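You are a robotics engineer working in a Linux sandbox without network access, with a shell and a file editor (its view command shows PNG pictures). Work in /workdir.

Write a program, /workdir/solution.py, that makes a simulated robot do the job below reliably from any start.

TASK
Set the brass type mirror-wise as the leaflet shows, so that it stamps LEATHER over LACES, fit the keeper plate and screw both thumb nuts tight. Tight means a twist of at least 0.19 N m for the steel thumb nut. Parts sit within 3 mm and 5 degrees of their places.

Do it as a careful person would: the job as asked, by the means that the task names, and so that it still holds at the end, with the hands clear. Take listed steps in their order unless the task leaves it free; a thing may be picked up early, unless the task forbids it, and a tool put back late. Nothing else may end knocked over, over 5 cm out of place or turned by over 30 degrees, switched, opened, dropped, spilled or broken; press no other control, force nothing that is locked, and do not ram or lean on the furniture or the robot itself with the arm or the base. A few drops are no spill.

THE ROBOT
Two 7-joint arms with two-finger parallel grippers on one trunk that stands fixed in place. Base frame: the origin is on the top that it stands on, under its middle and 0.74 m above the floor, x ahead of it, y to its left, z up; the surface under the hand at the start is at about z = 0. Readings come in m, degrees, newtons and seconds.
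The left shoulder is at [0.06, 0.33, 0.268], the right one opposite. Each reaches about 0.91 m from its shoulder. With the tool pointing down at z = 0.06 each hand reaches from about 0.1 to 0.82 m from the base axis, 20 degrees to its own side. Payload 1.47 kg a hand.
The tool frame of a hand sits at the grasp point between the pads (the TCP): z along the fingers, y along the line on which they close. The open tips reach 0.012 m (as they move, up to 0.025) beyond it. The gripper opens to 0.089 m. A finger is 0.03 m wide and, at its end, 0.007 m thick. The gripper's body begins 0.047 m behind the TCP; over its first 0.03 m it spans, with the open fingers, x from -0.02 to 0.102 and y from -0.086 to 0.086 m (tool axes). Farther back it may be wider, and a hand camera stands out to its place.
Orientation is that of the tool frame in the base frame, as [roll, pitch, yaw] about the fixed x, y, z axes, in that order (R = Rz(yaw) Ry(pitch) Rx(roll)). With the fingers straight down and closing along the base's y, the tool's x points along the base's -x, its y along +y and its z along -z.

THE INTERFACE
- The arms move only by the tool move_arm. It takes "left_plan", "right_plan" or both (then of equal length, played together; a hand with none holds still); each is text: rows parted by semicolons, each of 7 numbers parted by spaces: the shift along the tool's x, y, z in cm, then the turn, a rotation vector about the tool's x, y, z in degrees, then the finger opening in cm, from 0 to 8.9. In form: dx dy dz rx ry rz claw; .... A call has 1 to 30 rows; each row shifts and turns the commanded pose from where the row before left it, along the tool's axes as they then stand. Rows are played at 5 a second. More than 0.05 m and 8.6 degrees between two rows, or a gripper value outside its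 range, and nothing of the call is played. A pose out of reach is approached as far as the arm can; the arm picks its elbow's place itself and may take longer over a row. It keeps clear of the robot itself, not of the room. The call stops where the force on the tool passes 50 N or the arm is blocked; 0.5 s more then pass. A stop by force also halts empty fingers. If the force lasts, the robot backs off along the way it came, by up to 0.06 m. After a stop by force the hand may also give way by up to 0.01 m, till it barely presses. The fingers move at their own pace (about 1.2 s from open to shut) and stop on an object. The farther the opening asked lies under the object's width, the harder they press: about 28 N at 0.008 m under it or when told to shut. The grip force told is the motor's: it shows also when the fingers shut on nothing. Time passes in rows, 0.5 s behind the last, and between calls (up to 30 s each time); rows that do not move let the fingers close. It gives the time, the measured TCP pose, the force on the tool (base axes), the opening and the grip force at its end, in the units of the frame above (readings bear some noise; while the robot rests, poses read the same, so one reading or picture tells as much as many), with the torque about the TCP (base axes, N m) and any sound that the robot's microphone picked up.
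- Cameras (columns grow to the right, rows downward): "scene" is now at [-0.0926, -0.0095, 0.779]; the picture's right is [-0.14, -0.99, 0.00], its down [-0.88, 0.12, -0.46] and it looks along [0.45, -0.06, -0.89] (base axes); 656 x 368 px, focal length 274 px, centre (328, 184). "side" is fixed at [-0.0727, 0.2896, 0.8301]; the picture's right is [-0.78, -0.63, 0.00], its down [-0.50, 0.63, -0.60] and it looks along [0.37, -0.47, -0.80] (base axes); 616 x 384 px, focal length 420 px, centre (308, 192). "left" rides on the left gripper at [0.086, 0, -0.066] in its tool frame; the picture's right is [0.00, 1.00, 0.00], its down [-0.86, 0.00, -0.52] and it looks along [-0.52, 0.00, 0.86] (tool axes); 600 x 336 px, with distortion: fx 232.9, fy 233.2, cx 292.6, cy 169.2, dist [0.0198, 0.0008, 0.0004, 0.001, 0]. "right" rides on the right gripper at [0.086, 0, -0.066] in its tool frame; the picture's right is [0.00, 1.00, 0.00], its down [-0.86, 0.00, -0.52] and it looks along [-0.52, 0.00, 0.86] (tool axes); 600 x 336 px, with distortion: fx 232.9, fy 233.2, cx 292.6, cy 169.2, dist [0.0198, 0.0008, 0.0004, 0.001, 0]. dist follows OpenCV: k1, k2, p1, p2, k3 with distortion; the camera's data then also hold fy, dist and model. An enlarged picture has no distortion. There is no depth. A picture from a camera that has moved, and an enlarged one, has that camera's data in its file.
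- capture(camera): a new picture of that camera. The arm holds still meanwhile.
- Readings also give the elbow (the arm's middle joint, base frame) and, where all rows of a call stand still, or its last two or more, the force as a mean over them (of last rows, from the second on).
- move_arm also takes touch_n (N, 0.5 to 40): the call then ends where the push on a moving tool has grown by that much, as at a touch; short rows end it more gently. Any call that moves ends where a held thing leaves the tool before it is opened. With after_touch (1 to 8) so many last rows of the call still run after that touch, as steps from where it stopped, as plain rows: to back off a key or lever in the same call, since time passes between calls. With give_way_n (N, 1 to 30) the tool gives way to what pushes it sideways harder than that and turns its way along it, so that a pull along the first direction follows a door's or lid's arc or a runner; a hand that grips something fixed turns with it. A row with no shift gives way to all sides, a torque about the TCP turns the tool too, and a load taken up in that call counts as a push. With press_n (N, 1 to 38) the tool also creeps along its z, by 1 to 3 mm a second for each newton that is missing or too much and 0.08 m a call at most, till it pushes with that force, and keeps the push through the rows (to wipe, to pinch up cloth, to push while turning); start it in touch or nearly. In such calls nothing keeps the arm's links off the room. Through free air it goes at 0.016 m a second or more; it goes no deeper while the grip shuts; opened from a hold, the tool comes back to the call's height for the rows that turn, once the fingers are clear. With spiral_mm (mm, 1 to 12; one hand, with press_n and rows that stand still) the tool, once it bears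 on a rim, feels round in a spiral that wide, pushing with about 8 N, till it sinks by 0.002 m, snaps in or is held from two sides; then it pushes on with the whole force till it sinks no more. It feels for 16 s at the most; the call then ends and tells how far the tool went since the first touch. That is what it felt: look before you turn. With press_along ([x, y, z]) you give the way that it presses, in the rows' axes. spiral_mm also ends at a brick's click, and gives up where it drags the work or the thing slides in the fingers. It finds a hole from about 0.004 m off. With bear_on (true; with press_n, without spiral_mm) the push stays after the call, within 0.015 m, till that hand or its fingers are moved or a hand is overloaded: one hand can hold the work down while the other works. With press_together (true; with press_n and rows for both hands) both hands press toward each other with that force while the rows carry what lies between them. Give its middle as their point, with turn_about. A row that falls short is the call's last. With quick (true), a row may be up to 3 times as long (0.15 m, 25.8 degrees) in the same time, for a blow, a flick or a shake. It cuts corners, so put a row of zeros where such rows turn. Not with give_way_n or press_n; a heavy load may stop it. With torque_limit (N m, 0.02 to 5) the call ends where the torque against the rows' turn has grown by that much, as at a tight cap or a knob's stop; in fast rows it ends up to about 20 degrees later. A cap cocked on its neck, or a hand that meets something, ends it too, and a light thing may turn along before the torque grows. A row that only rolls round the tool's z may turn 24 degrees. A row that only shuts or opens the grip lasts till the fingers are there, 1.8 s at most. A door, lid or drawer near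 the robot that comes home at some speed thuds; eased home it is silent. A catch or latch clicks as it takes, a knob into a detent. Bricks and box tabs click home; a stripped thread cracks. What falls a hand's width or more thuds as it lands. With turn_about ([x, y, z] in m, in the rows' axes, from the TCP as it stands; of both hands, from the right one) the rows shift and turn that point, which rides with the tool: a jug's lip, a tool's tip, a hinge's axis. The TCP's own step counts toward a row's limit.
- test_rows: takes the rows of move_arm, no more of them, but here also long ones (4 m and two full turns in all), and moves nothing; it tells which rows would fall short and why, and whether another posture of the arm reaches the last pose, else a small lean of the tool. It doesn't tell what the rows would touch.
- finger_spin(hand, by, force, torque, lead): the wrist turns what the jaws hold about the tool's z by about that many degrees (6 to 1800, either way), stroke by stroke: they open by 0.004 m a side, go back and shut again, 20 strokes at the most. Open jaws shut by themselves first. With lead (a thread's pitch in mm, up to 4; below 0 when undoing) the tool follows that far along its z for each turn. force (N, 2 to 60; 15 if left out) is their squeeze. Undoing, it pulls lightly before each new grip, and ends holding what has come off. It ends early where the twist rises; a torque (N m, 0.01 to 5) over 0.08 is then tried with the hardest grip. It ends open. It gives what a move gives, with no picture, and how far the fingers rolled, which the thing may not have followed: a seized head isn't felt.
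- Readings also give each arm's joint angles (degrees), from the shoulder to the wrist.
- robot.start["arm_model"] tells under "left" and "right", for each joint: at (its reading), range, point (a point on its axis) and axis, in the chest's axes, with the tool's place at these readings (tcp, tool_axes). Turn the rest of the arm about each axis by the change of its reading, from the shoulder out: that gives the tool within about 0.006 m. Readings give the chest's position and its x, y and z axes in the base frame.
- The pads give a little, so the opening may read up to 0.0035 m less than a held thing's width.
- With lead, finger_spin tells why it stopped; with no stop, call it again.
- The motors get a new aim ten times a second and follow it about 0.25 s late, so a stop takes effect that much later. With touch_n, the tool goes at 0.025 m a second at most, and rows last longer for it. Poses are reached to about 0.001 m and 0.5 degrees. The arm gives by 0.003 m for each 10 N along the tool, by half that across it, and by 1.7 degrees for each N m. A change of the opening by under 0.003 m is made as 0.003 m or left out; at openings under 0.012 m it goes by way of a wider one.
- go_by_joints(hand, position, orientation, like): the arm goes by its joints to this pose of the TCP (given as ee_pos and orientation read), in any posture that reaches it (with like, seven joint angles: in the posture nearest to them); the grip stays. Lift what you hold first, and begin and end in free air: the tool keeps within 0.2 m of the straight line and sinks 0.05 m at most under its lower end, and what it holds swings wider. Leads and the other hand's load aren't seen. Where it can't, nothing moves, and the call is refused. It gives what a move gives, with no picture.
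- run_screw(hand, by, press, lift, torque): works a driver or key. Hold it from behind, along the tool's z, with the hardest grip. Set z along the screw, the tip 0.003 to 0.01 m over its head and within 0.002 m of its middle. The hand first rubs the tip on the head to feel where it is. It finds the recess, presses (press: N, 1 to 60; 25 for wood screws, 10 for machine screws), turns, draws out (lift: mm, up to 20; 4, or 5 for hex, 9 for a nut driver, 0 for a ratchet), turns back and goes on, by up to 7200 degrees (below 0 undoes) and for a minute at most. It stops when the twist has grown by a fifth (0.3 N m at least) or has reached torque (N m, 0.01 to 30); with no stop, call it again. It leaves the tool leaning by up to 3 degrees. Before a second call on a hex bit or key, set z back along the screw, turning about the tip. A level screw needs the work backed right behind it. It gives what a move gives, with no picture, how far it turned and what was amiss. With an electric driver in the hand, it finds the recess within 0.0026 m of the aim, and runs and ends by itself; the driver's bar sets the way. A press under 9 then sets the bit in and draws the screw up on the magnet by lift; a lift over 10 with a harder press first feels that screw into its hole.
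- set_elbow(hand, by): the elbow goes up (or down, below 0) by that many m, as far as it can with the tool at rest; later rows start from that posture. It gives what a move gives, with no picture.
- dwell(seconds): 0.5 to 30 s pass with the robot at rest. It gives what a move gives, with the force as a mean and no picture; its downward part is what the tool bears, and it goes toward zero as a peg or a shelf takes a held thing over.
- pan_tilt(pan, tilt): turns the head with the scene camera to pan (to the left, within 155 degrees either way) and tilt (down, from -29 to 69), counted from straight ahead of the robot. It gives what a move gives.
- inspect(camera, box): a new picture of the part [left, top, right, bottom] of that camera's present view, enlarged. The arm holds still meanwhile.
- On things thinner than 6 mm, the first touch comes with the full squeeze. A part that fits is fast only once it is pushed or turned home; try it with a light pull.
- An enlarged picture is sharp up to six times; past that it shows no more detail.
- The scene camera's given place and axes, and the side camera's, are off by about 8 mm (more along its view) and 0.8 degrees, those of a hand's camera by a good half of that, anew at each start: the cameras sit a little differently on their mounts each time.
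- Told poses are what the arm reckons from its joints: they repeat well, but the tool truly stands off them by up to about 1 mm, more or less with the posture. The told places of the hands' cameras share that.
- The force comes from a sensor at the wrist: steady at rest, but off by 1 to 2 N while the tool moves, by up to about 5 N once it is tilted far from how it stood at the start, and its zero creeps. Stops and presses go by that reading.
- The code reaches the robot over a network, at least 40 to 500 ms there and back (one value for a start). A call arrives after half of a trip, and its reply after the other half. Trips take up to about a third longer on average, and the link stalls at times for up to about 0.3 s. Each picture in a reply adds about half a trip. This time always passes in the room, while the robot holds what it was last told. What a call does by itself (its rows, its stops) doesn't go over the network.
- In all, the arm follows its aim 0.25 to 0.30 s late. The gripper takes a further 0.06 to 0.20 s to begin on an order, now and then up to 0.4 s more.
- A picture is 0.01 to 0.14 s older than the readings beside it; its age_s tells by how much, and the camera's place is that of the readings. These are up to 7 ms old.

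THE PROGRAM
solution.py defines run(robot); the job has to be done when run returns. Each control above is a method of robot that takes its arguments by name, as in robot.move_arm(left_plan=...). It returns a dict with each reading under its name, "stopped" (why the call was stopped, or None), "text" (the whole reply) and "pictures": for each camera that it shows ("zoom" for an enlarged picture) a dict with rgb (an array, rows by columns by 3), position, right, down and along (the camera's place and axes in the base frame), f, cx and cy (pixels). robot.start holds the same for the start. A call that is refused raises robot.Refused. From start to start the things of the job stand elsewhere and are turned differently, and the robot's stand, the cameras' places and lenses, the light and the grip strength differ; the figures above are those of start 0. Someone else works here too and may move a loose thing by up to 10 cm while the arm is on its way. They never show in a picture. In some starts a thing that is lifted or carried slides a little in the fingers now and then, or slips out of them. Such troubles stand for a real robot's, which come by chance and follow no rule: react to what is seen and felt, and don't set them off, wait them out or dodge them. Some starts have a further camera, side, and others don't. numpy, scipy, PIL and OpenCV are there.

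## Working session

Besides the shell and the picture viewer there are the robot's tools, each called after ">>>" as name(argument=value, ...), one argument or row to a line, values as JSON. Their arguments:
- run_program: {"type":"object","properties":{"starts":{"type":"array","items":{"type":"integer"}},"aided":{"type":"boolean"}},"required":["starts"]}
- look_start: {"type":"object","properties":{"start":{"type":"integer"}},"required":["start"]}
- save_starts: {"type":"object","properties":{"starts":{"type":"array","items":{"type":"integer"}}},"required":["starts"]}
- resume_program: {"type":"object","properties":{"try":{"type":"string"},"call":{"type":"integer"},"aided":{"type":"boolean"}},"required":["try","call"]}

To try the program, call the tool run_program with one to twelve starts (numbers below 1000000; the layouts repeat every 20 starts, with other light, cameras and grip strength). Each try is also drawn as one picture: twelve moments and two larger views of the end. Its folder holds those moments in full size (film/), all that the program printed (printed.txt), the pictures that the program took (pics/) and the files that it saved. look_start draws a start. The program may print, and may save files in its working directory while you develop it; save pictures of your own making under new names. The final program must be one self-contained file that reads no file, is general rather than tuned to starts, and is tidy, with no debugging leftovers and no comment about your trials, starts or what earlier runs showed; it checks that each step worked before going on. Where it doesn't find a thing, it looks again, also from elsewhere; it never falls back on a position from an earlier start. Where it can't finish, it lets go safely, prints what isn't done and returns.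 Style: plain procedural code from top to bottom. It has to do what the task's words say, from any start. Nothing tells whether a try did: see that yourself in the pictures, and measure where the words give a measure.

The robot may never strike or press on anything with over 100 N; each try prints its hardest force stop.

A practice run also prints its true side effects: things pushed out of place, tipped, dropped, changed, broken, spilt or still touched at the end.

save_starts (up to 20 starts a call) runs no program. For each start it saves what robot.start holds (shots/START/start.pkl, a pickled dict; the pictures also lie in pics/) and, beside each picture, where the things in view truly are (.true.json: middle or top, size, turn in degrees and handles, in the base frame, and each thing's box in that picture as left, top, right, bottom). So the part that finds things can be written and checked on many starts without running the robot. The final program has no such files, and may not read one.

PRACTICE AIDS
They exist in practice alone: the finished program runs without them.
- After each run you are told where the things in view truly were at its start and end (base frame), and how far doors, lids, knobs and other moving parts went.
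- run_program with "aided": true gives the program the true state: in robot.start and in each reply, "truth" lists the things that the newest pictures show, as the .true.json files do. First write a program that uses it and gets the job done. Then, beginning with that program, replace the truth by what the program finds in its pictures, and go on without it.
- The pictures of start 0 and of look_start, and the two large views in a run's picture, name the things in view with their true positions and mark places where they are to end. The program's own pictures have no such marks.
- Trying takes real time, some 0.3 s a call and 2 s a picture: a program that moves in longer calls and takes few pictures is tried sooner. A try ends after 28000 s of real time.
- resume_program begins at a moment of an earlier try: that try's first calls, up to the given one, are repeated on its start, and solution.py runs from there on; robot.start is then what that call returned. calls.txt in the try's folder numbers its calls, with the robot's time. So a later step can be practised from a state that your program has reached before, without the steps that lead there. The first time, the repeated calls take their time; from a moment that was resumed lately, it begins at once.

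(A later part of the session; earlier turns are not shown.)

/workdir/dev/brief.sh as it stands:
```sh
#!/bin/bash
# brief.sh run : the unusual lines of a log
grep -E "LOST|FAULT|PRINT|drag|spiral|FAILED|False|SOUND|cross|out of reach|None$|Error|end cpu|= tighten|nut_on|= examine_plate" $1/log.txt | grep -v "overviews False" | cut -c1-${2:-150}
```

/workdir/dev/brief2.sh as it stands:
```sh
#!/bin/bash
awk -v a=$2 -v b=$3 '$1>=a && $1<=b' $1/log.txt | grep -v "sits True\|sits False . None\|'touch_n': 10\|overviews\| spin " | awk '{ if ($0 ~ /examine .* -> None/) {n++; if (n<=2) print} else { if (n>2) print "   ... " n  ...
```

>>> run_program(
  starts=[317,318,331,337],
)

```text
start 317: the program ran to its end; ended at 2940 s after 1475 calls; force stops 0; side effects: none; picture: runs/041_start317/film.png
truly, at the start (base frame, m): type holder middle [0.339, 0.051, 0.029], turned -89.0 degrees; letter l block middle [0.331, -0.081, 0.026], turned 49.0 degrees; letter e block middle [0.425, 0.264, 0.026], turned 57.0 degrees; letter a block middle [0.289, -0.221, 0.026], turned 4.0 degrees; letter t block middle [0.279, 0.314, 0.026], turned -92.0 degrees; letter h block middle [0.463, -0.139, 0.008], turned -4.0 degrees; letter e block middle [0.375, 0.265, 0.026], turned -96.0 degrees; letter r block middle [0.402, -0.117, 0.026], turned 128.0 degrees; letter l block middle [0.221, 0.242, 0.026], turned -107.0 degrees; letter a block middle [0.473, 0.048, 0.008], turned 38.0 degrees; letter c block middle [0.472, 0.093, 0.011], turned 103.0 degrees; letter e block middle [0.139, -0.128, 0.008], turned 0.0 degrees; letter s block middle [0.32, 0.23, 0.026], turned -132.0 degrees; blue keeper plate middle [0.2, 0.049, 0.024], turned -89.0 degrees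; steel thumb nut middle [0.227, 0.322, 0.019], turned -94.0 degrees; steel thumb nut middle [0.381, -0.238, 0.019], turned -136.0 degrees
truly, at the end (base frame, m): type holder middle [0.338, 0.05, 0.029], turned -90.0 degrees; letter l block middle [0.316, 0.002, 0.034], turned -90.0 degrees; letter e block middle [0.282, 0.065, 0.034], turned -90.0 degrees; letter a block middle [0.316, 0.034, 0.034], turned -90.0 degrees; letter t block middle [0.316, 0.05, 0.034], turned -90.0 degrees; letter h block middle [0.316, 0.066, 0.034], turned -90.0 degrees; letter e block middle [0.316, 0.018, 0.034], turned -90.0 degrees; letter r block middle [0.316, 0.098, 0.034], turned -90.0 degrees; letter l block middle [0.283, 0.017, 0.034], turned -90.0 degrees; letter a block middle [0.282, 0.033, 0.034], turned -90.0 degrees; letter c block middle [0.282, 0.049, 0.034], turned -90.0 degrees; letter e block middle [0.316, 0.082, 0.034], turned -90.0 degrees; letter s block middle [0.282, 0.081, 0.034], turned -89.0 degrees; blue keeper plate middle [0.299, 0.049, 0.032], turned -90.0 degrees; steel thumb nut middle [0.298, 0.138, 0.039], turned -149.0 degrees; steel thumb nut middle [0.3, -0.038, 0.039], turned -25.0 degrees
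The type is set, the keeper plate is on and both thumb nuts are tight.

start 318: the program ran to its end; ended at 2399 s after 1351 calls; force stops 0; side effects: none; picture: runs/041_start318/film.png
truly, at the start (base frame, m): type holder middle [0.328, 0.003, 0.029], turned -88.0 degrees; letter l block middle [0.371, -0.166, 0.026], turned 89.0 degrees; letter e block middle [0.429, 0.0, 0.026], turned 8.0 degrees; letter a block middle [0.128, -0.142, 0.011], turned 133.0 degrees; letter t block middle [0.296, 0.301, 0.026], turned -93.0 degrees; letter h block middle [0.475, 0.15, 0.008], turned 59.0 degrees; letter e block middle [0.321, 0.218, 0.026], turned -88.0 degrees; letter r block middle [0.471, -0.108, 0.011], turned 76.0 degrees; letter l block middle [0.246, 0.253, 0.026], turned -33.0 degrees; letter a block middle [0.441, -0.196, 0.026], turned -55.0 degrees; letter c block middle [0.461, 0.129, 0.011], turned -85.0 degrees; letter e block middle [0.373, -0.262, 0.026], turned -23.0 degrees; letter s block middle [0.329, 0.163, 0.026], turned 113.0 degrees; blue keeper plate middle [0.19, -0.002, 0.024], turned -88.0 degrees; steel thumb nut middle [0.267, 0.177, 0.019], turned 7.0 degrees; steel thumb nut middle [0.277, -0.293, 0.019], turned -63.0 degrees
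truly, at the end (base frame, m): type holder middle [0.328, 0.003, 0.029], turned -88.0 degrees; letter l block middle [0.308, -0.046, 0.034], turned -88.0 degrees; letter e block middle [0.308, -0.03, 0.034], turned -88.0 degrees; letter a block middle [0.273, -0.015, 0.034], turned -88.0 degrees; letter t block middle [0.306, 0.002, 0.034], turned -88.0 degrees; letter h block middle [0.306, 0.018, 0.034], turned -88.0 degrees; letter e block middle [0.305, 0.034, 0.034], turned -88.0 degrees; letter r block middle [0.305, 0.05, 0.034], turned -88.0 degrees; letter l block middle [0.274, -0.031, 0.034], turned -88.0 degrees; letter a block middle [0.307, -0.014, 0.034], turned -88.0 degrees; letter c block middle [0.273, 0.001, 0.034], turned -88.0 degrees; letter e block middle [0.272, 0.017, 0.034], turned -88.0 degrees; letter s block middle [0.271, 0.033, 0.034], turned -88.0 degrees; blue keeper plate middle [0.29, 0.002, 0.032], turned -88.0 degrees; steel thumb nut middle [0.286, 0.09, 0.039], turned -34.0 degrees; steel thumb nut middle [0.292, -0.086, 0.039], turned -147.0 degrees
The type is set, the keeper plate is on and both thumb nuts are tight.

start 331: the program ran to its end; ended at 1998 s after 1267 calls; force stops 0; side effects: none; picture: runs/041_start331/film.png
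truly, at the start (base frame, m): type holder middle [0.389, 0.015, 0.029], turned -90.0 degrees; letter l block middle [0.521, -0.197, 0.011], turned -105.0 degrees; letter e block middle [0.428, 0.186, 0.026], turned 99.0 degrees; letter a block middle [0.28, -0.14, 0.026], turned -121.0 degrees; letter t block middle [0.309, 0.261, 0.026], turned 19.0 degrees; letter h block middle [0.526, 0.188, 0.011], turned -70.0 degrees; letter e block middle [0.411, 0.233, 0.026], turned -98.0 degrees; letter r block middle [0.488, 0.005, 0.026], turned 178.0 degrees; letter l block middle [0.309, 0.3, 0.026], turned 65.0 degrees; letter a block middle [0.47, -0.114, 0.026], turned 71.0 degrees; letter c block middle [0.511, 0.123, 0.012], turned 80.0 degrees; letter e block middle [0.349, -0.237, 0.026], turned 26.0 degrees; letter s block middle [0.469, -0.154, 0.026], turned -143.0 degrees; blue keeper plate middle [0.25, 0.015, 0.024], turned -90.0 degrees; steel thumb nut middle [0.267, 0.244, 0.019], turned 27.0 degrees; steel thumb nut middle [0.315, -0.282, 0.019], turned 93.0 degrees
truly, at the end (base frame, m): type holder middle [0.384, 0.014, 0.029], turned -91.0 degrees; letter l block middle [0.328, -0.017, 0.034], turned -91.0 degrees; letter e block middle [0.362, -0.018, 0.034], turned -91.0 degrees; letter a block middle [0.362, -0.002, 0.034], turned -91.0 degrees; letter t block middle [0.363, 0.014, 0.034], turned -91.0 degrees; letter h block middle [0.363, 0.03, 0.034], turned -91.0 degrees; letter e block middle [0.329, 0.031, 0.034], turned -91.0 degrees; letter r block middle [0.364, 0.063, 0.034], turned -91.0 degrees; letter l block middle [0.361, -0.034, 0.034], turned -91.0 degrees; letter a block middle [0.328, -0.001, 0.034], turned -91.0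 degrees; letter c block middle [0.329, 0.015, 0.034], turned -91.0 degrees; letter e block middle [0.363, 0.046, 0.034], turned -91.0 degrees; letter s block middle [0.329, 0.047, 0.034], turned -91.0 degrees; blue keeper plate middle [0.346, 0.016, 0.032], turned -91.0 degrees; steel thumb nut middle [0.347, 0.103, 0.039], turned 56.0 degrees; steel thumb nut middle [0.343, -0.073, 0.039], turned 100.0 degrees
The type is set, the keeper plate is on and both thumb nuts are tight.

start 337: the program ran to its end; ended at 2897 s after 1830 calls; force stops 0; side effects: none; picture: runs/041_start337/film.png
truly, at the start (base frame, m): type holder middle [0.339, 0.051, 0.029], turned -89.0 degrees; letter l block middle [0.331, -0.081, 0.026], turned 49.0 degrees; letter e block middle [0.425, 0.264, 0.026], turned 57.0 degrees; letter a block middle [0.289, -0.221, 0.026], turned 4.0 degrees; letter t block middle [0.279, 0.314, 0.026], turned -92.0 degrees; letter h block middle [0.463, -0.139, 0.008], turned -4.0 degrees; letter e block middle [0.375, 0.265, 0.026], turned -96.0 degrees; letter r block middle [0.402, -0.117, 0.026], turned 128.0 degrees; letter l block middle [0.221, 0.242, 0.026], turned -107.0 degrees; letter a block middle [0.473, 0.048, 0.008], turned 38.0 degrees; letter c block middle [0.472, 0.093, 0.011], turned 103.0 degrees; letter e block middle [0.139, -0.128, 0.008], turned 0.0 degrees; letter s block middle [0.32, 0.23, 0.026], turned -132.0 degrees; blue keeper plate middle [0.2, 0.049, 0.024], turned -89.0 degrees; steel thumb nut middle [0.227, 0.322, 0.019], turned -94.0 degrees; steel thumb nut middle [0.381, -0.238, 0.019], turned -136.0 degrees
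truly, at the end (base frame, m): type holder middle [0.332, 0.049, 0.029], turned -93.0 degrees; letter l block middle [0.308, 0.002, 0.034], turned -93.0 degrees; letter e block middle [0.277, 0.068, 0.034], turned -93.0 degrees; letter a block middle [0.309, 0.034, 0.034], turned -93.0 degrees; letter t block middle [0.31, 0.05, 0.034], turned -93.0 degrees; letter h block middle [0.311, 0.066, 0.034], turned -93.0 degrees; letter e block middle [0.308, 0.018, 0.034], turned -93.0 degrees; letter r block middle [0.312, 0.098, 0.034], turned -93.0 degrees; letter l block middle [0.274, 0.02, 0.034], turned -93.0 degrees; letter a block middle [0.275, 0.036, 0.034], turned -93.0 degrees; letter c block middle [0.276, 0.052, 0.034], turned -93.0 degrees; letter e block middle [0.311, 0.082, 0.034], turned -93.0 degrees; letter s block middle [0.278, 0.084, 0.034], turned -93.0 degrees; blue keeper plate middle [0.293, 0.052, 0.032], turned -93.0 degrees; steel thumb nut middle [0.297, 0.139, 0.039], turned -152.0 degrees; steel thumb nut middle [0.289, -0.037, 0.039], turned -149.0 degrees
The type is set, the keeper plate is on and both thumb nuts are tight.
```

```bash
cd /workdir; for s in 317 318 331 337; do echo "== $s"; dev/brief.sh runs/041_start$s | head -40; done
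```

```text
== 317
 149.6 c96  = examine_plate plate None [198.5  48.9  23.4] tilt2 yaw0.6 s0.95
1346.6 c784   = cross stopped in row 4 (left hand): the held thing left the tool; the commanded pose is now the measured one
1346.6 c784   LOST block [282.3  19.7  63.5]
1346.6 c784   = insert FAILED
1385.1 c809   = examine_plate plate None [198.3  48.9  23.5] tilt2 yaw0.6 s0.94
1751.2 c1008    move left {'press_n': 6, 'spiral_mm': 3} err [ 0.6 -0.2 -8.1] F [-0.2 -0.6  1.3] w18.1 stopped in row 3 (left hand): it sank and bears
1777.9 c1028    sits False L None like 0.00 sup 1.00 [-0.8 -0.1  0. ] [-0.  -0.1 -0.2]
1813.2 c1053  sits False L None like 0.00 sup 1.00 [-0.8 -0.1  0. ] [-0.  -0.1 -0.3]
1863.2 c1086  = examine_plate plate None [198.4  48.8  23.4] tilt2 yaw0.6 s0.95
1863.2 c1086= pick False w68.3
1915.7 c1115= examine_plate plate None [297.4  49.2  32. ] tilt0 yaw0.6 s0.93
1940.5 c1130  sits False R None like 0.00 sup 1.00 [0.  0.3 0. ] [ 0.  0. -0.]
1954.2 c1139  sits False R None like 0.00 sup 0.00 [-0.  0.  0.] [-0.  0. -0.]
1994.9 c1163  = cross stopped (right hand): the held thing left the tool; the commanded pose is now the measured one
1994.9 c1163  LOST nut [ 346.3 -146.8   92.7]
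1994.9 c1163= start_nut False
2033.8 c1190= nut_on_stud None
2062.3 c1208= examine [ 346.3 -146.8] -> None
2144.3 c1253= start_nut False
2560.8 c1361= tighten tight
2586.9 c1379= nut_on_stud nut None [298.7 -38.3  39.2] tilt1 yaw0.0 s0.90
2914.9 c1459= tighten tight
2926.1 c1468= nut_on_stud nut None [296.9 137.9  39.2] tilt1 yaw0.0 s0.86
2926.1 c1468PRINT The type is set, the keeper plate is on and both thumb nuts are tight.
2939.9 c1475end cpu 254 elbow -0.47 peak MB 213
== 318
 137.3 c97  = examine_plate plate None [188.9  -3.6  22.7] tilt1 yaw1.9 s0.94
 553.3 c374     move right {'press_n': 6, 'spiral_mm': 3} err [-2.1 -1.4 -8.5] F [0.  0.2 1.3] w17.9 stopped in row 3 (right hand): it sank and bears 
1081.1 c716       = examine [ 127.2 -143.5] -> None
1081.1 c716     = pick False w25.1
1135.8 c751 = examine [  58.6 -155.6] -> None
1135.8 c751 = examine [  69.  -180.8] -> None
1233.3 c812         move left {} err [-22.7  -1.2   0.1] F [-0.6  0.2 -0.6] w16.0 out of reach
1233.3 c812       = cross out of reach
1234.7 c814         move left {} err [-108.2   11.5   -1.1] F [-0.5  0.3 -0.5] w16.0 out of reach
1234.7 c814       = cross out of reach
1362.0 c893     move left {'press_n': 6, 'spiral_mm': 3} err [-1.4  0.4 -8.4] F [-0.4  0.5  0.4] w17.9 stopped in row 3 (left hand): it sank and bears
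1390.6 c916     sits False R None like 0.00 sup 1.00 [-0.5 -0.2  0. ] [-0.  -0.1 -0.2]
1403.2 c925     sits False R None like 0.00 sup 0.00 [0. 0. 0.] [ 0. -0. -0.]
1497.4 c988   = cross stopped (right hand): the held thing left the tool; the commanded pose is now the measured one
1497.4 c988   LOST block [ 364.  -227.4   92. ]
1497.4 c988   = insert FAILED
1515.6 c1003  = examine_plate plate None [190.1  -3.4  23.8] tilt1 yaw2.3 s0.90
1572.2 c1040    sits False R None like 0.00 sup 1.00 [-0.9 -0.1  0. ] [ 0.   0.1 -0.1]
1583.5 c1049    sits False R None like 0.00 sup 0.00 [-0. -0.  0.] [ 0. -0.  0.]
1702.2 c1130  sits False R None like 0.00 sup 1.00 [-1.   0.2  0. ] [0.  0.  0.3]
1714.7 c1139  sits False R None like 0.00 sup 0.00 [ 0. -0.  0.] [-0. -0.  0.]
1770.8 c1177= examine_plate plate None [290.5   0.7  32. ] tilt0 yaw2.3 s0.94
1793.8 c1192  sits False R None like 0.00 sup 1.00 [-1.1  0.3  0. ] [-0.  0.  0.]
1805.9 c1201  sits False R None like 0.00 sup 0.00 [ 0. -0.  0.] [-0. -0. -0.]
1875.4 c1243    move left {'press_n': 6, 'spiral_mm': 3} err [ 0.   0.7 -2.7] F [0.  0.4 0.8] w23.2 stopped in row 3 (left hand): it sank and bears ag
2088.3 c1268= tighten tight
2109.2 c1284= nut_on_stud nut None [291.2 -87.7  38.5] tilt1 yaw0.0 s0.83
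2150.4 c1306    move left {'press_n': 6, 'spiral_mm': 3} err [ 0.4  0.6 -1.6] F [-0.2  0.8 -0.2] w23.2 stopped in row 3 (left hand): it sank and bears
2370.5 c1331= tighten tight
2391.4 c1347= nut_on_stud nut None [285.6  88.2  38.6] tilt1 yaw0.0 s0.82
2391.4 c1347PRINT The type is set, the keeper plate is on and both thumb nuts are tight.
2398.8 c1351end cpu 141 elbow -0.44 peak MB 176
== 331
 105.3 c93  = examine_plate plate None [248.9  16.7  23.4] tilt1 yaw0.1 s0.93
 320.7 c267     move left {'press_n': 6, 'spiral_mm': 3} err [-5.4  4.6 -8.4] F [-0.6  0.5  4.7] w17.8 
 348.5 c291     sits False L None like 0.00 sup 1.00 [-1.4 -0.4  0. ] [0.  0.  0.2]
 555.2 c445         SOUND heard: thud
 557.1 c445       = cross stopped (left hand): the held thing left the tool; the commanded pose is now the measured one
 557.1 c445       LOST block [428.4 174.9 118.4]
 571.6 c459 = examine_plate plate None [248.8  16.5  23.1] tilt1 yaw0.1 s0.97
 585.3 c469 = examine [428.4 174.9] -> None
 731.8 c571     move left {'press_n': 6, 'spiral_mm': 3} err [ 0.2 -1.5 -8.1] F [0.9 0.1 0.6] w17.8 stopped in row 3 (left hand): it sank and bears ag
 772.6 c609   = pick False w87.5
 850.6 c666     move left {'press_n': 6, 'spiral_mm': 3} err [ 0.8  0.4 -7.9] F [0.2 0.9 0.3] w17.8 stopped in row 3 (left hand): it sank and bears ag
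 868.5 c686     sits False R None like 0.00 sup 1.00 [-1.5 -0.3  0. ] [ 0.   0.  -0.2]
 876.7 c695     sits False R None like 0.00 sup 0.00 [ 0.  0. -0.] [ 0.  0. -0.]
1205.2 c933     move left {'press_n': 6, 'spiral_mm': 3} err [ 1.   1.3 -8.3] F [-0.5  0.2  0.9] w17.8 stopped in row 3 (left hand): it sank and bears
1230.2 c955     sits False R None like 0.00 sup 1.00 [-1.6 -0.5  0. ] [ 0.  -0.  -0.3]
1238.7 c964     sits False R None like 0.00 sup 0.00 [ 0. -0.  0.] [-0. -0. -0.]
1294.7 c1000    move left {'press_n': 6, 'spiral_mm': 3} err [ 0.5  0.3 -7.9] F [-1.2  0.6  0.8] w17.8 stopped in row 3 (left hand): it sank and bears
1315.4 c1020    sits False R None like 0.00 sup 1.00 [-1.6 -0.   0. ] [ 0.  -0.  -0.1]
1324.0 c1029    sits False R None like 0.00 sup 0.00 [-0. -0.  0.] [-0. -0. -0.]
1346.1 c1054  sits False R None like 0.00 sup 1.00 [-1.6  0.   0. ] [-0.  -0.  -0.2]
1356.5 c1063  sits False R None like 0.00 sup 0.00 [0. 0. 0.] [-0. -0.  0.]
1404.2 c1102= examine_plate plate None [345.   16.8  32. ] tilt0 yaw-1.3 s0.97
1422.3 c1117  sits False L None like 0.00 sup 1.00 [-0.7 -0.1 -0. ] [0.  0.1 0.2]
1473.1 c1151    move left {'press_n': 6, 'spiral_mm': 3} err [ 0.3 -2.1 -3.5] F [-1.5 -0.2 -0.7] w24.8 stopped in row 3 (left hand): it sank and bears
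1709.8 c1176= tighten tight
1728.8 c1192= nut_on_stud nut None [342.3 -71.4  39.2] tilt0 yaw-0.0 s0.92
1981.6 c1251= tighten tight
1990.1 c1260= nut_on_stud nut None [346.3 103.4  39.1] tilt1 yaw-0.0 s0.81
1990.1 c1260PRINT The type is set, the keeper plate is on and both thumb nuts are tight.
1998.4 c1267end cpu 149 elbow -0.45 peak MB 177
== 337
 106.6 c94  = examine_plate plate None [200.9  48.7  23.4] tilt2 yaw0.7 s0.95
 440.3 c358     move left {'press_n': 6, 'spiral_mm': 3} err [-3.7  5.4 -8.3] F [-1.4  2.   7.4] w17.9 
 523.8 c422     move right {'press_n': 6, 'spiral_mm': 3} err [-2.3 -0.9 -7.9] F [0.2 0.3 0.7] w17.9 stopped in row 3 (right hand): it sank and bears 
 596.4 c481       = cross no safe way
 596.4 c481     = pick False w88.1
 936.0 c716     move left {'press_n': 6, 'spiral_mm': 3} err [-2.3  0.7 -8. ] F [0.9 1.  0.6] w17.9 stopped in row 3 (left hand): it sank and bears ag
 993.4 c763     move left {'press_n': 6, 'spiral_mm': 3} err [-2.1  0.7 -8.3] F [1.2 0.3 0.8] w17.9 stopped in row 3 (left hand): it sank and bears ag
1055.9 c813     move left {'press_n': 6, 'spiral_mm': 3} err [-2.4 -0.6 -8. ] F [2.  0.5 0.7] w17.9 stopped in row 3 (left hand): it sank and bears ag
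1075.4 c833     sits False R None like 0.00 sup 1.00 [-0.3 -0.5  0.1] [-0.  -0.1 -0.1]
1085.4 c842     sits False R None like 0.00 sup 0.00 [0. 0. 0.] [-0. -0. -0.]
1126.0 c875     move left {'press_n': 6, 'spiral_mm': 3} err [-2.1  0.9 -8. ] F [1.  0.5 0. ] w17.9 stopped in row 3 (left hand): it sank and bears ag
1148.0 c897     sits False R None like 0.00 sup 1.00 [-0.3 -0.5  0.1] [-0.1 -0.1 -0.1]
1158.0 c906     sits False R None like 0.00 sup 0.00 [0. 0. 0.] [-0.  0.  0.]
1201.0 c941     move left {'press_n': 6, 'spiral_mm': 3} err [-1.5 -0.5 -8.1] F [ 0.6  0.7 -0.1] w17.9 stopped in row 3 (left hand): it sank and bears
1223.6 c963     sits False R None like 0.00 sup 1.00 [-0.2 -0.5 -0. ] [ 0.1 -0.  -0.1]
1233.9 c972     sits False R None like 0.00 sup 0.00 [-0. -0. -0.] [ 0. -0. -0.]
1276.1 c1002    move left {'press_n': 6, 'spiral_mm': 3} err [-2.2 -0.3 -8.4] F [0.7 1.1 0.7] w17.9 stopped in row 3 (left hand): it sank and bears ag
1298.3 c1024    sits False R None like 0.00 sup 1.00 [-0.3 -0.5  0.1] [-0.  -0.1 -0.2]
1308.3 c1033    sits False R None like 0.00 sup 0.00 [0. 0. 0.] [-0. -0. -0.]
1404.4 c1115  sits False L None like 0.00 sup 1.00 [-1.  -0.2  0.1] [-0.1  0.  -0.2]
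1458.7 c1145    move left {'press_n': 6, 'spiral_mm': 3} err [-2.6  3.4 -9.2] F [-1.4 -6.8  5.2] w60.0 
1468.4 c1155= examine_plate plate None [293.8  51.6  32. ] tilt0 yaw-2.6 s0.86
1492.4 c1178  sits False L None like 0.00 sup 1.00 [-1.3 -0.1  0.1] [-0.1 -0.1 -0.5]
1742.4 c1236= tighten tight
1751.9 c1245= nut_on_stud None
1798.4 c1286= examine [ 445.8 -245.8] -> None
1819.6 c1297= examine [ 520.4 -211.9] -> None
1840.6 c1313= examine [534.6 109.3] -> None
1873.1 c1340= examine [438.7 348.2] -> None
1894.7 c1353= examine [190.7 513.2] -> None
1932.5 c1375= examine [291.4 -24.4] -> None
1954.2 c1384= examine [294.8  50.5] -> None
1980.2 c1393= examine [298.3 125.4] -> None
2038.3 c1412= examine [329.2  14.6] -> None
2038.3 c1412= examine [291.4 -24.4] -> None
2057.8 c1421= examine [294.8  50.5] -> None
2080.0 c1430= examine [298.3 125.4] -> None
2134.8 c1452= examine [ 171.3 -247.5] -> None
2149.3 c1463= examine [171.7 -25.5] -> None
2172.4 c1479= examine [ 442.8 -242.8] -> None
```

```bash
cd /workdir; grep -E "track_holder|work_on|= insert" runs/041_start337/log.txt | cut -c1-140 | head -70
```

```text
 308.0 c269 work_on letter 1 of LEATHER
 352.4 c301 work_on letter 2 of LEATHER
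 390.7 c334 work_on letter 3 of LEATHER
 460.1 c376     = track_holder [-2.2 -0.5  0. ] [ 0.   0.  -0.2]
 469.8 c385 work_on letter 4 of LEATHER
 536.1 c435     = track_holder [-2.2 -0.5  0. ] [ 0.   0.  -0.2]
 545.7 c444 work_on letter 5 of LEATHER
 584.8 c474 work_on letter 5 of LEATHER
 596.4 c481 work_on letter 5 of LEATHER
 665.6 c525 work_on letter 5 of LEATHER
 705.0 c553 work_on letter 5 of LEATHER
 750.3 c584 work_on letter 5 of LEATHER
 801.5 c620 work_on letter 5 of LEATHER
 848.3 c657 work_on letter 5 of LEATHER
 897.2 c692 work_on letter 5 of LEATHER
 949.2 c730     = track_holder [-2.2 -0.5  0. ] [ 0.   0.  -0.2]
 958.2 c739 work_on letter 6 of LEATHER
1006.4 c777     = track_holder [-2.2 -0.5  0. ] [ 0.   0.  -0.2]
1015.3 c786 work_on letter 7 of LEATHER
1066.8 c824     = track_holder [-2.2 -0.5  0. ] [ 0.   0.  -0.2]
1092.8 c851 work_on letter 1 of LACES
1138.7 c888     = track_holder [-2.2 -0.5  0. ] [ 0.   0.  -0.2]
1165.7 c915 work_on letter 2 of LACES
1215.2 c954     = track_holder [-2.2 -0.5  0. ] [ 0.   0.  -0.2]
1241.5 c981 work_on letter 3 of LACES
1289.5 c1015    = track_holder [-2.2 -0.5  0. ] [ 0.   0.  -0.2]
1317.7 c1042work_on letter 4 of LACES
1353.7 c1070work_on letter 5 of LACES
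1395.8 c1106  = track_holder [-3.  -1.7  0. ] [ 0.   0.  -0.2]
1477.3 c1162= track_holder [-6.   0.9  0. ] [ 0.   0.  -2.8]
1484.0 c1169  = track_holder [-6.   0.9  0. ] [ 0.   0.  -2.8]
1923.0 c1365= track_holder [-6.4  1.1  0. ] [ 0.   0.  -3.3]
2883.6 c1817= track_holder [-6.4  1.1  0. ] [ 0.   0.  -3.3]
```

```bash
cd /workdir; dev/brief2.sh runs/041_start337 385 470; echo ...; dev/brief2.sh runs/041_start337 895 1060
```

```text
 385.2 c328 move left {'touch_n': 3} err [-0.3 7. -0.4] F [1. 0. 0.4] w17.9 TOUCH
 387.4 c330 move left {'touch_n': 3} err [-0.3 7. 0.4] F [1.3 0.1 -0.3] w17.9 TOUCH
 390.7 c334 work_on letter 3 of LEATHER
 390.7 c334 pick block A [290. -221.7 26.2] tilt0 yaw3.7 s1.32 | left w18 open27 tilt0 cost1.2 held [-11. -0. 23.1]
 405.6 c345 = pick True w17.9
 414.9 c351 in hand True shift [0. -1. 0.] rot [0. -0.6 0.1] sup 0.83 
 414.9 c352 = sight_holder [0.2 -0. -0. ] [-0. -0. -0.] sup 0.97 
 422.4 c357 move left {'touch_n': 8} err [0.6 -0.5 10.6] F [0.2 0.2 0.2] w17.9 TOUCH
 440.3 c358 move left {'press_n': 6, 'spiral_mm': 3} err [-3.7 5.4 -8.3] F [-1.4 2. 7.4] w17.9 
 442.6 c360 move left {'touch_n': 3} err [-0.5 12.3 -0.3] F [-0.4 -0.1 3.1] w17.9 TOUCH
 445.6 c362 move left {'touch_n': 3} err [-0.7 8.2 -0.5] F [-0.8 0.8 3. ] w17.9 TOUCH
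 448.2 c364 move left {'touch_n': 3} err [-0.3 5.8 -0.4] F [-1. 1.8 3.3] w17.9 TOUCH
 452.0 c368 review_type 
 460.1 c376 = track_holder [-2.2 -0.5 0. ] [0. 0. -0.2]
 469.8 c385 = review_type True
 469.8 c385 work_on letter 4 of LEATHER
 469.8 c385 pick block T [278.6 312.5 26.2] tilt0 yaw-92.4 s1.33 | right w18 open27 tilt0 cost2.6 held [-11. 0. 23.1]
...
 897.2 c692 = examine [338.1 -100. ] -> block H [338.9 -98.8 26.2] tilt0 yaw60.0 s1.14
 897.2 c692 work_on letter 5 of LEATHER
 897.2 c692 pick block H [338.9 -98.8 26.2] tilt0 yaw60.0 s1.14 | left w18 open27 tilt0 cost1.0 held [-11. 0. 23.1]
 915.1 c703 = pick True w17.9
 923.7 c709 in hand True shift [-0.7 -1. 0. ] rot [-0. 0.1 0.1] sup 0.74 
 923.7 c710 = sight_holder [-0. 0. -0.] [-0. -0. -0.] sup 1.00 
 931.4 c715 move left {'touch_n': 8} err [0.7 -0.9 10.4] F [0.6 0.7 0. ] w17.9 TOUCH
 936.0 c716 move left {'press_n': 6, 'spiral_mm': 3} err [-2.3 0.7 -8. ] F [0.9 1. 0.6] w17.9 stopped in row 3 (left hand): it sank and bear
 938.4 c718 move left {'touch_n': 3} err [0.3 6.2 -0.5] F [1. 1.5 -0.1] w17.9 TOUCH
 941.8 c722 review_type 
 949.2 c730 = track_holder [-2.2 -0.5 0. ] [0. 0. -0.2]
 958.2 c739 = review_type True
 958.2 c739 work_on letter 6 of LEATHER
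 958.2 c739 pick block E [280.4 -115.6 26.2] tilt0 yaw-164.7 s1.16 | left w18 open27 tilt0 cost1.1 held [-11. 0. 23.1]
 975.8 c751 = pick True w17.9
 980.6 c756 in hand True shift [0.2 -1. 0. ] rot [0. -0.2 0.1] sup 0.81 
 980.6 c757 = sight_holder [0.1 -0. -0. ] [-0. -0. -0.] sup 1.00 
 988.1 c762 move left {'touch_n': 8} err [0.3 -1.2 10.7] F [0.6 0.5 0. ] w17.9 TOUCH
 993.4 c763 move left {'press_n': 6, 'spiral_mm': 3} err [-2.1 0.7 -8.3] F [1.2 0.3 0.8] w17.9 stopped in row 3 (left hand): it sank and bea
 996.0 c765 move left {'touch_n': 3} err [-0. 6.1 -0.4] F [0.8 1.7 -0.3] w17.9 TOUCH
 999.3 c769 review_type 
1006.4 c777 = track_holder [-2.2 -0.5 0. ] [0. 0. -0.2]
1015.3 c786 = review_type True
1015.3 c786 work_on letter 7 of LEATHER
1015.3 c786 pick block R [401.5 -117.5 26.2] tilt0 yaw127.5 s1.17 | left w18 open27 tilt0 cost1.3 held [-11. -0. 23.1]
1034.6 c799 = pick True w17.9
1041.7 c805 in hand True shift [-0.5 -1. 0. ] rot [-0.1 0. 0.2] sup 0.78 
1041.7 c806 = sight_holder [-0.2 0. 0. ] [-0. -0. -0.] sup 1.00 
1045.7 c808 move left {'touch_n': 3} err [-1.2 6.7 -0. ] F [0.7 1.5 -0.8] w17.9 TOUCH
1050.8 c812 move left {'touch_n': 8} err [0.8 -0.7 10.6] F [1.1 0.6 0.1] w17.9 TOUCH
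1055.9 c813 move left {'press_n': 6, 'spiral_mm': 3} err [-2.4 -0.6 -8. ] F [2. 0.5 0.7] w17.9 stopped in row 3 (left hand): it sank and bea
1059.3 c817 review_type 
```

```bash
cd /workdir; cat src/b_type.py src/c_plate.py
```

```text
# ---------------------------------------------------------------- setting the type

def type_places():
    """The places of the letters in the order of setting. As the type is mirrored, a word runs from right to left."""
    places = []
    for word, x, half_length in ROWS:
        for k, letter in enumerate(word):
            local = pose((x, -half_length + (2 * k + 1) * BLOCK_HALF[0], BLOCK_HALF[2] - SLOT_DEPTH), (0, 0, -90))
            places.append(Record(letter=letter, local=local, word=word, last=k == len(word) - 1, block=None, tries=0,
                                 name=f"letter {k + 1} of {word}"))
    return places


def sight_holder(job, hand, target, span, lengthwise=1.0):
    """The holder's pose as this hand's camera shows it from where it is now."""
    arm = job.arms[hand]
    view = hand_view(job, hand, target, span)
    screens = [thing_solid(thing) for thing in job.things]
    if arm.load is not None:
        screens.append(placed(view.tool @ arm.grip.held, SOLIDS[arm.load.kind]))
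    frame, support = fit_pose([view], HOLDER_OUTLINE, None, arm.holder, (1, lengthwise, 0.01, 0.01, 0.01, 0.3),
                              (2, 1.2, 0.8), joined(screens))
    return frame if support > 0.5 else None


def feel_for_fit(job, hand):
    """Lets the load, which bears on a rim, feel round in a small spiral until it sinks."""
    play(job, hand, [job.arms[hand].aim] * 3, press_n=6, spiral_mm=3)
    job.holder_in_doubt = True


def insert(job, hand, place):
    """Lowers the held block into its place and slides it up to its neighbour. Returns the holder as seen, or None."""
    arm = job.arms[hand]

    def tool_at(gap, height, aside=0.0):
        return holder @ pose((aside, gap, height)) @ place.local @ inverse(arm.grip.held)

    def offset():
        """Where the block is from its place: aside, along the slot and up."""
        return (tool_pose(job.reading, hand) - tool_at(0, 0))[:3, 3] @ holder[:3, :3]

    above, sunk = SLOT_DEPTH + 2.5 * MM, SLOT_DEPTH - 2.5 * MM
    for _ in range(2):
        holder, gap = arm.holder, 3 * MM
        stopped = travel(job, hand, tool_at(gap, 0.03))
        if not still_held(job, hand) or stopped or not look_in_hand(job, hand):
            return None
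        holder = sight_holder(job, hand, (job.holder @ place.local)[:3, 3], 0.17, 0.05)
        if holder is None or not np.isfinite(suits_slot(job, place, 0)(hand, arm.grip.held[None], arm.grip.width)):
            return None
        stopped = slide(job, hand, tool_at(gap, above), stride=3 * MM, touch_n=5)
        if place.last and not stopped:  # there is little room left, so the neighbour is felt for first
            slide(job, hand, tool_at(-5 * MM, above), stride=0.7 * MM, touch_n=3)
            gap = offset()[1] + MM
        if not (stopped or settle(job, hand, tool_at(gap, above))):
            slide(job, hand, tool_at(gap, -2.5 * MM), stride=MM, touch_n=8)
            if sunk < offset()[2] < above and still_held(job, hand):
                feel_for_fit(job, hand)
            aside, gap, floor = offset()
            if floor < sunk and still_held(job, hand):
                slide(job, hand, tool_at(gap, floor + 0.5 * MM, aside))
                for _ in range(0 if place.last else 3):  # rubbing on the way can feel like the neighbour
                    slide(job, hand, tool_at(-5 * MM, floor + 0.5 * MM, aside), stride=0.7 * MM, touch_n=3)
                    slide(job, hand, tool_pose(job.reading, hand))
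                    if offset()[1] < 2 * MM:
                        break
                job.holder_in_doubt |= bool(abs(offset()[1]) > 2.7 * MM)
                return holder
        lift(job, hand, 0.02)
        if not still_held(job, hand):
            return None
    return None


def sits_in(views, place, holder):
    """Tells whether the views show the right letter standing in a place."""
    nominal = holder @ place.local
    fits = [fit_pose(views, LETTER_EDGES[place.letter], None, nominal @ pose((-slack, 0, 0)), (1.5, 1.5, 0.3, 1, 1, 2),
                     (2, 1.2, 0.8, 0.5)) for slack in (0, 1.6 * MM)]
    frame, support = max(fits, key=SUPPORT)
    letter, frame, likeness = read_letter(views, frame)
    distance, angle = apart(frame, nominal)
    return support > 0.6 and likeness > 0.7 and letter == place.letter and distance < 2.7 * MM and angle < 4


def review_type(job):
    """Looks over the letters set so far. From a faulty one on, a row counts as loose. Tells whether all are sound."""
    track_holder(job)
    faulty = [place for place in job.places if place.block is not None]
    for spot in ((0, 0, 0.016), (0, -0.03, 0.016), (0, 0.03, 0.016)):
        views = look_at(job, apply(job.holder, spot), CLOSE_LOOKS, 0.19) if faulty else []
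        if views:
            holder, _ = fit_pose(views, HOLDER_OUTLINE, None, job.arms[views[0].hand].holder,
                                 (1, 1, 0.01, 0.01, 0.01, 0.3), (2, 1.2, 0.8), surroundings(job))
            faulty = [place for place in faulty if not sits_in(views, place, holder)]
    for place in job.places:
        if place.block and any(bad.word == place.word and bad.local[1, 3] <= place.local[1, 3] for bad in faulty):
            place.block.done, place.block = False, None
    return not faulty


def stray_on_holder(job):
    """A loose block or nut that lies on the holder, the one nearest to the rows' open ends, or None."""
    strays = [(apply(inverse(job.holder), thing.pose[:3, 3]), thing) for thing in job.things
              if not thing.done and thing.kind != "plate"]
    strays = [(y + 10 * z, thing) for (x, y, z), thing in strays if abs(x) < 0.04 and abs(y) < 0.107]
    return max(strays, key=RATING, default=(0, None))[1]


def next_block(job, letter):
    """The loose block that has this letter or, if none shows it, one whose face is hidden."""
    for _ in range(3):
        take_stock(job, "block")
        loose = [thing for thing in job.things if thing.kind == "block" and not thing.done]
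        fitting = [block for block in loose if block.letter in (letter, None)]
        if fitting:
            return min(fitting, key=lambda block: (block.letter is None, round(slant(block.pose[:3, 2]) / 60),
                                                   apart(block.pose, job.holder)[0]))
        for block in loose:
            forget(job, block)
    raise RuntimeError(f"no block with the letter {letter} is to be found")


def work_on(job, place):
    """Takes one step toward filling a place: rights the block for it, or sets it."""
    block, grip = next_block(job, place.letter), None
    if block.letter and slant(block.pose[:3, 2]) < 8:
        grip = plan_grip(job, block, suits_slot(job, place, 2 * MM))
    if grip is None:
        rearrange(job, block)
    elif pick(job, block, grip):
        holder = insert(job, grip.hand, place)
        if holder is None:
            put_down(job, grip.hand)
        else:
            release(job, grip.hand, 4 * MM)
            block.done, block.pose, place.block = True, job.holder @ place.local, block
            job.things.append(block)
            view = hand_view(job, grip.hand, block.pose[:3, 3], 0.09)
            if not job.holder_in_doubt and sits_in([view], place, holder):
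                return
        take_stock(job, "block")
        review_type(job)


def set_type(job):
    plate_of(job)
    take_stock(job, "block", "nut")
    while True:
        place = next((place for place in job.places if place.block is None), None)
        if place is None and stray_on_holder(job) is None and review_type(job):
            return
        place = place or job.places[-1]
        place.tries += 1
        if place.tries > 30:
            raise RuntimeError(f"{place.name} does not go into its place")
        take_stock(job, "block")
        if stray_on_holder(job) is not None:
            rearrange(job, stray_on_holder(job))
        elif place.block is None:
            work_on(job, place)


# ---------------------------------------------------------------- the keeper plate

def lower_plate(job, hand):
    """Lowers the held plate over the type and the studs. Tells whether it got down to the holder."""
    arm = job.arms[hand]

    def tool_at(x=0, y=0, z=0):
        return holder @ pose((x, y, z)) @ PLATE_SEAT @ inverse(arm.grip.held)

    def is_down():
        return job.reading[hand + "_ee_pos"][2] - tool_at()[2, 3] < reach + 2.5 * MM

    for _ in range(3):
        holder = arm.holder
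        stopped = travel(job, hand, tool_at(-0.05, 0.035 * np.sign(arm.grip.held[0, 1]), 0.035))
        if not still_held(job, hand) or stopped or not look_in_hand(job, hand):
            return False
        holder = sight_holder(job, hand, job.holder[:3, 3], 0.35)
        if holder is None or slant(-arm.grip.held[:3, 2]) > 15:
            return False
        reach = max(0, (holder @ PLATE_SEAT)[2, 3] - PLATE_HALF[2]  # the fingers may stand out below the plate
                    - corners(placed(tool_at(), finger_solid(arm.grip.width)))[..., 2].min())
        if not (slide(job, hand, tool_at(z=0.03), stride=0.015, rest=1) or settle(job, hand, tool_at(z=0.02))):
            slide(job, hand, tool_at(z=reach - 2 * MM), stride=MM, touch_n=7)
            if not is_down() and still_held(job, hand):
                feel_for_fit(job, hand)
            if is_down() and still_held(job, hand):
                return True
        if not still_held(job, hand):
            return False
        lift(job, hand, 0.025)
    return False


def put_plate_back(job, hand):
    """Lays the plate, if it is still held, down on its rails."""
    arm = job.arms[hand]
    if still_held(job, hand):
        tool = plate_rest(job, arm.aim @ arm.grip.held) @ inverse(arm.grip.held)
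        travel(job, hand, raised(tool, 0.04))
    if still_held(job, hand):
        slide(job, hand, raised(arm.aim, tool[2, 3] - arm.aim[2, 3] - 0.012), stride=1.5 * MM, touch_n=5)
        release(job, hand)


def plate_seated(job, plate):
    offset = inverse(job.holder @ PLATE_SEAT) @ plate.pose
    return np.hypot(*offset[:2, 3]) < 3 * MM and offset[2, 3] < 1.8 * MM and np.linalg.norm(rotvec_of(offset)) < 1.5


def fit_plate(job):
    for _ in range(12):
        plate = plate_of(job)
        if job.holder_in_doubt:
            track_holder(job)
        if plate_seated(job, plate) and review_type(job):
            plate.done, plate.pose = True, job.holder @ PLATE_SEAT
            return
        ready = all(place.block for place in job.places) and stray_on_holder(job) is None
        grip = fitting = plan_grip(job, plate, suits_studs(job)) if ready else None
        if grip is None and not (ready and apart(plate.pose, plate_rest(job, plate.pose))[0] < 5 * MM):
            grip = plan_grip(job, plate, suits_rails(job, plate))
        if grip is None:
            rearrange(job, plate)
        elif pick(job, plate, grip):
            if fitting and lower_plate(job, grip.hand):
                release(job, grip.hand)
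                examine_plate(job, job.holder[:3, 3])
            elif still_held(job, grip.hand):
                put_plate_back(job, grip.hand)
                set_type(job)
    raise RuntimeError("the keeper plate does not go on")
```

```bash
cd /workdir; dev/brief2.sh runs/041_start337 1400 2900 | grep -v "^[0-9. ]*c[0-9]* *= examine .*-> block" | head -90; cat src/d_nuts.py
```

```text
1413.4 c1124= review_type True
1413.4 c1124pick plate None [200.9 48.7 23.4] tilt2 yaw0.7 s0.95 | left w60 open69 tilt0 cost0.7 held [0. -0. 16.4]
1428.8 c1136= pick True w60.0
1428.8 c1136lower_plate left
1430.6 c1138 in hand True shift [-0.9 -0.9 0. ] rot [0. 0.2 0.1] sup 0.60 
1430.6 c1139 = sight_holder [-0.2 0.7 -0. ] [-0. -0. 0.1] sup 0.95 
1440.3 c1144 move left {'touch_n': 7} err [0.8 0.8 11.3] F [0.9 0.8 -0.5] w60.0 TOUCH
1458.7 c1145 move left {'press_n': 6, 'spiral_mm': 3} err [-2.6 3.4 -9.2] F [-1.4 -6.8 5.2] w60.0 
1458.7 c1145= lower_plate True
1468.4 c1155= examine_plate plate None [293.8 51.6 32. ] tilt0 yaw-2.6 s0.86
1477.3 c1162= track_holder [-6. 0.9 0. ] [0. 0. -2.8]
1477.3 c1162review_type 
1484.0 c1169 = track_holder [-6. 0.9 0. ] [0. 0. -2.8]
1501.3 c1187= review_type True
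1501.3 c1187pick nut None [382.1 -239. 19. ] tilt0 yaw178.2 s0.90 | left w25 open34 tilt0 cost1.2 held [-0. 0. 23.]
1520.8 c1200= pick True w23.9
1520.8 c1200start_nut -1
1526.8 c1205 in hand True shift [-0.2 -0.8 0. ] rot [-0. 0.2 0. ] sup 0.91 
1526.8 c1206 = sight_holder [-0.1 1.2 -0. ] [-0. -0. -0.] sup 0.95 
1534.9 c1211 move left {'touch_n': 5} err [-0.2 0.1 6.3] F [1.1 0.8 0.6] w23.2 TOUCH
1534.9 c1211= start_nut True
1534.9 c1211tighten left
1742.4 c1236= tighten tight
1751.9 c1245= nut_on_stud None
1798.4 c1286= examine [445.8 -245.8] -> None
1819.6 c1297= examine [520.4 -211.9] -> None
 ... 5 empty examines
1923.0 c1365= track_holder [-6.4 1.1 0. ] [0. 0. -3.3]
1932.5 c1375= examine [291.4 -24.4] -> None
1954.2 c1384= examine [294.8 50.5] -> None
 ... 24 empty examines
2449.2 c1671rearrange nut None [226.8 321. 19. ] tilt0 yaw-62.7 s0.90
2449.2 c1671 pick nut None [226.8 321. 19. ] tilt0 yaw-62.7 s0.90 | left w25 open34 tilt25 cost2.2 held [14. 0. 23.]
2483.0 c1693 = pick True w24.8
2483.0 c1693 put_down left
2487.6 c1698 in hand True shift [0.2 -0.9 -0. ] rot [-0. 0.1 0.1] sup 0.87 
2493.0 c1700 move left {'touch_n': 4} err [-1. 0.5 2.6] F [0.7 1.4 1.5] w24.8 TOUCH
2504.2 c1712 = examine [363. 320.3] -> nut None [361.9 318.8 19. ] tilt0 yaw-48.1 s0.89
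2519.1 c1724= nut_on_stud nut None [288.7 -37.8 38.8] tilt0 yaw-0.0 s0.86
2543.3 c1741tighten right
2609.1 c1748= tighten tight
2616.7 c1757= nut_on_stud nut None [289.8 -37.4 38.7] tilt0 yaw0.0 s0.86
2616.7 c1757pick nut None [361.9 318.8 19. ] tilt0 yaw-48.1 s0.89 | left w25 open34 tilt0 cost1.7 held [-0. 0. 23.]
2640.6 c1774= pick True w24.8
2640.6 c1774start_nut 1
2644.9 c1779 in hand True shift [0.1 -0.7 -0. ] rot [-0. 0. -0.] sup 0.95 
2644.9 c1780 = sight_holder [-0.5 -0.4 0. ] [-0. -0. -0.1] sup 0.98 
2653.2 c1785 move left {'touch_n': 5} err [0.6 0.6 8.2] F [0.1 0.9 1.4] w24.8 TOUCH
2657.8 c1786 move left {'press_n': 6, 'spiral_mm': 3} err [0. 0.3 -2.2] F [-0.2 1. 1.6] w24.8 stopped in row 3 (left hand): it sank and bear
2657.8 c1786= start_nut True
2657.8 c1786tighten left
2877.9 c1811= tighten tight
2883.6 c1817= track_holder [-6.4 1.1 0. ] [0. 0. -3.3]
2892.1 c1826= nut_on_stud nut None [296.5 137.8 38.9] tilt1 yaw0.0 s0.86
2892.1 c1826PRINT The type is set, the keeper plate is on and both thumb nuts are tight.
2897.2 c1830end cpu 500 elbow -0.49 peak MB 237
# ---------------------------------------------------------------- the thumb nuts

THREAD_START = 7 * MM  # a nut that has found the stud stands no higher over the plate


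def nut_seat(holder, side, height=0.0):
    """Where a nut is when it lies at a height over the plate, on the stud at one side."""
    return apply(holder, (0, side * STUD_Y, 2 * PLATE_HALF[2] + NUT_HALF[2] + height))


def spinning_attitude(hand, point):
    """The tool's attitude, straight down, that leaves the wrist room to turn either way."""
    yaw = min(range(0, 360, 5), key=lambda angle: abs(posture(hand, tool_down(point, angle))[1][6]))
    return tool_down((0, 0, 0), yaw)


def start_nut(job, hand, side):
    """Lowers the held nut over the end of a stud. Tells whether it came to bear on the thread."""
    arm = job.arms[hand]
    attitude = spinning_attitude(hand, nut_seat(job.holder, side))

    def tool_at(height):
        return moved_to(attitude, nut_seat(holder, side, height) - apply(attitude, arm.grip.held[:3, 3]))

    def offset():
        return (tool_pose(job.reading, hand) - tool_at(0))[:3, 3]

    for _ in range(3):
        holder = arm.holder
        stopped = travel(job, hand, tool_at(0.035))
        if not still_held(job, hand) or stopped or not look_in_hand(job, hand) or arm.grip.held[2, 2] > -0.995:
            return False
        holder = sight_holder(job, hand, nut_seat(job.holder, 0.7 * side), 0.17)
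        if holder is None:
            return False
        if not (slide(job, hand, tool_at(0.014), stride=3 * MM, touch_n=5) or settle(job, hand, tool_at(0.014))):
            slide(job, hand, tool_at(0), stride=0.8 * MM, touch_n=5)
            if offset()[2] > THREAD_START and still_held(job, hand):
                feel_for_fit(job, hand)
            if not still_held(job, hand):
                return False
            if offset()[2] < 2.5 * MM:  # it sinks to the plate unturned, so it is the wrong way round
                arm.grip.held = arm.grip.held @ turn(y=180)
            elif offset()[2] < THREAD_START + MM and np.hypot(*offset()[:2]) < 3.5 * MM:
                return True
        lift(job, hand, 0.025)
    return False


def spinning_pose(tool):
    """The tool set upright, at the height where its pads reach a nut anywhere on the stud."""
    upright = level(tool @ turn(y=180)) @ turn(y=180)
    return moved_to(upright, (*tool[:2, 3], HOLDER_TOP + 2 * PLATE_HALF[2] + 3.5 * MM + fingertip(2 * NUT_HALF[0])))


def tighten(job, hand, turns):
    """Turns the nut between the fingers, a turn at a time, until the wrist has twice felt the twist asked for.

    Returns "tight" then, "free" if all the turns met no twist, and otherwise None.
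    """
    arm, stops, torques = job.arms[hand], [], [NUT_TORQUE] * turns + LESSER_TORQUES
    for torque in torques:
        job.reading = job.robot.finger_spin(hand=hand, by=360, lead=1, torque=torque)
        arm.aim, arm.load = tool_pose(job.reading, hand), None
        stops.append(job.reading["stopped"] or "")
        set_grip(job, hand, SPINNING_OPENING)
        tight = sum("torque asked" in stop for stop in stops) == 2
        if tight or "nothing" in stops[-1] or slide(job, hand, spinning_pose(arm.aim), stride=MM, touch_n=6):
            break
    lift(job, hand, 0.05)
    unwinding = np.linspace(0, SIDE[hand] * job.reading[hand + "_joint angles"][6], 11)
    play(job, hand, [arm.aim @ turn(z=angle) for angle in unwinding])
    return "tight" if tight else "free" if stops == [""] * len(torques) else None


def nut_on_stud(job, side):
    """The nut that sits on a stud, or None."""
    views = look_at(job, nut_seat(job.holder, side), CLOSE_LOOKS, 0.12)
    fits = [fit_pose(views, NUT_EDGES, NUT_CORE, pose(nut_seat(job.holder, side, height * MM)),
                     (1.5, 1.5, 1.5, 4, 4, 0.01), (2.5, 2, 1.2, 0.8), surroundings(job)) for height in (0, 3, 6, 9)]
    frame, support = max(fits, key=SUPPORT)
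    if support < 0.65 or np.hypot(*(frame[:3, 3] - nut_seat(job.holder, side))[:2]) > 4 * MM:
        return None
    return Record(kind="nut", pose=frame, done=False, score=support, letter=None)


def return_to_nut(job, nut):
    """Puts the open fingers of the nearer hand round a nut on its stud. Returns that hand, or None."""
    middle = nut.pose[:3, 3]
    hand = min(HANDS, key=lambda name: np.linalg.norm(middle - shoulder(name)))
    tool = spinning_pose(moved_to(spinning_attitude(hand, middle), middle))
    stopped = (travel(job, hand, raised(tool, 0.035), SPINNING_OPENING) or settle(job, hand, raised(tool, 0.025))
               or slide(job, hand, tool, stride=2 * MM, touch_n=6))
    return None if stopped else hand


def bring_nut(job, side):
    """Takes one step toward getting a loose nut onto a stud. Returns the hand that holds it there, or None."""
    take_stock(job, "nut")
    loose = [thing for thing in job.things if thing.kind == "nut" and not thing.done]
    if not loose:
        raise RuntimeError("a thumb nut is not to be found")
    seat = nut_seat(job.holder, side)
    nut = stray_on_holder(job) or min(loose, key=lambda thing: -side * thing.pose[1, 3])
    grip = plan_grip(job, nut, suits_spinning(seat))
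    if grip is None:
        rearrange(job, nut)
    elif pick(job, nut, grip):
        if start_nut(job, grip.hand, side):
            return grip.hand
        put_down(job, grip.hand)
        job.holder_in_doubt = True
    return None


def fit_nut(job, side):
    outcome, was_down = None, False
    for _ in range(30):
        if job.holder_in_doubt:
            track_holder(job)
        seat = nut_seat(job.holder, side)
        job.things = [thing for thing in job.things if np.hypot(*(thing.pose[:3, 3] - seat)[:2]) > 4 * MM]
        nut = nut_on_stud(job, side) if "nut" in lacking(job) else None
        height = np.inf if nut is None else nut.pose[2, 3] - seat[2]
        down = height < 1.5 * MM
        if down and outcome == "tight":
            nut.done = True
            job.things.append(nut)
            return
        wrong_way = down and was_down and outcome == "free"
        if height < THREAD_START + MM and not wrong_way:
            hand = return_to_nut(job, nut)
        else:
            if nut is not None:
                nut.pose = nut.pose @ turn(y=180 * wrong_way)
                job.things.append(nut)
            hand, down = bring_nut(job, side), False
        outcome, was_down = hand and tighten(job, hand, 3 if down else 9), down
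    raise RuntimeError("a thumb nut does not get tight")
```

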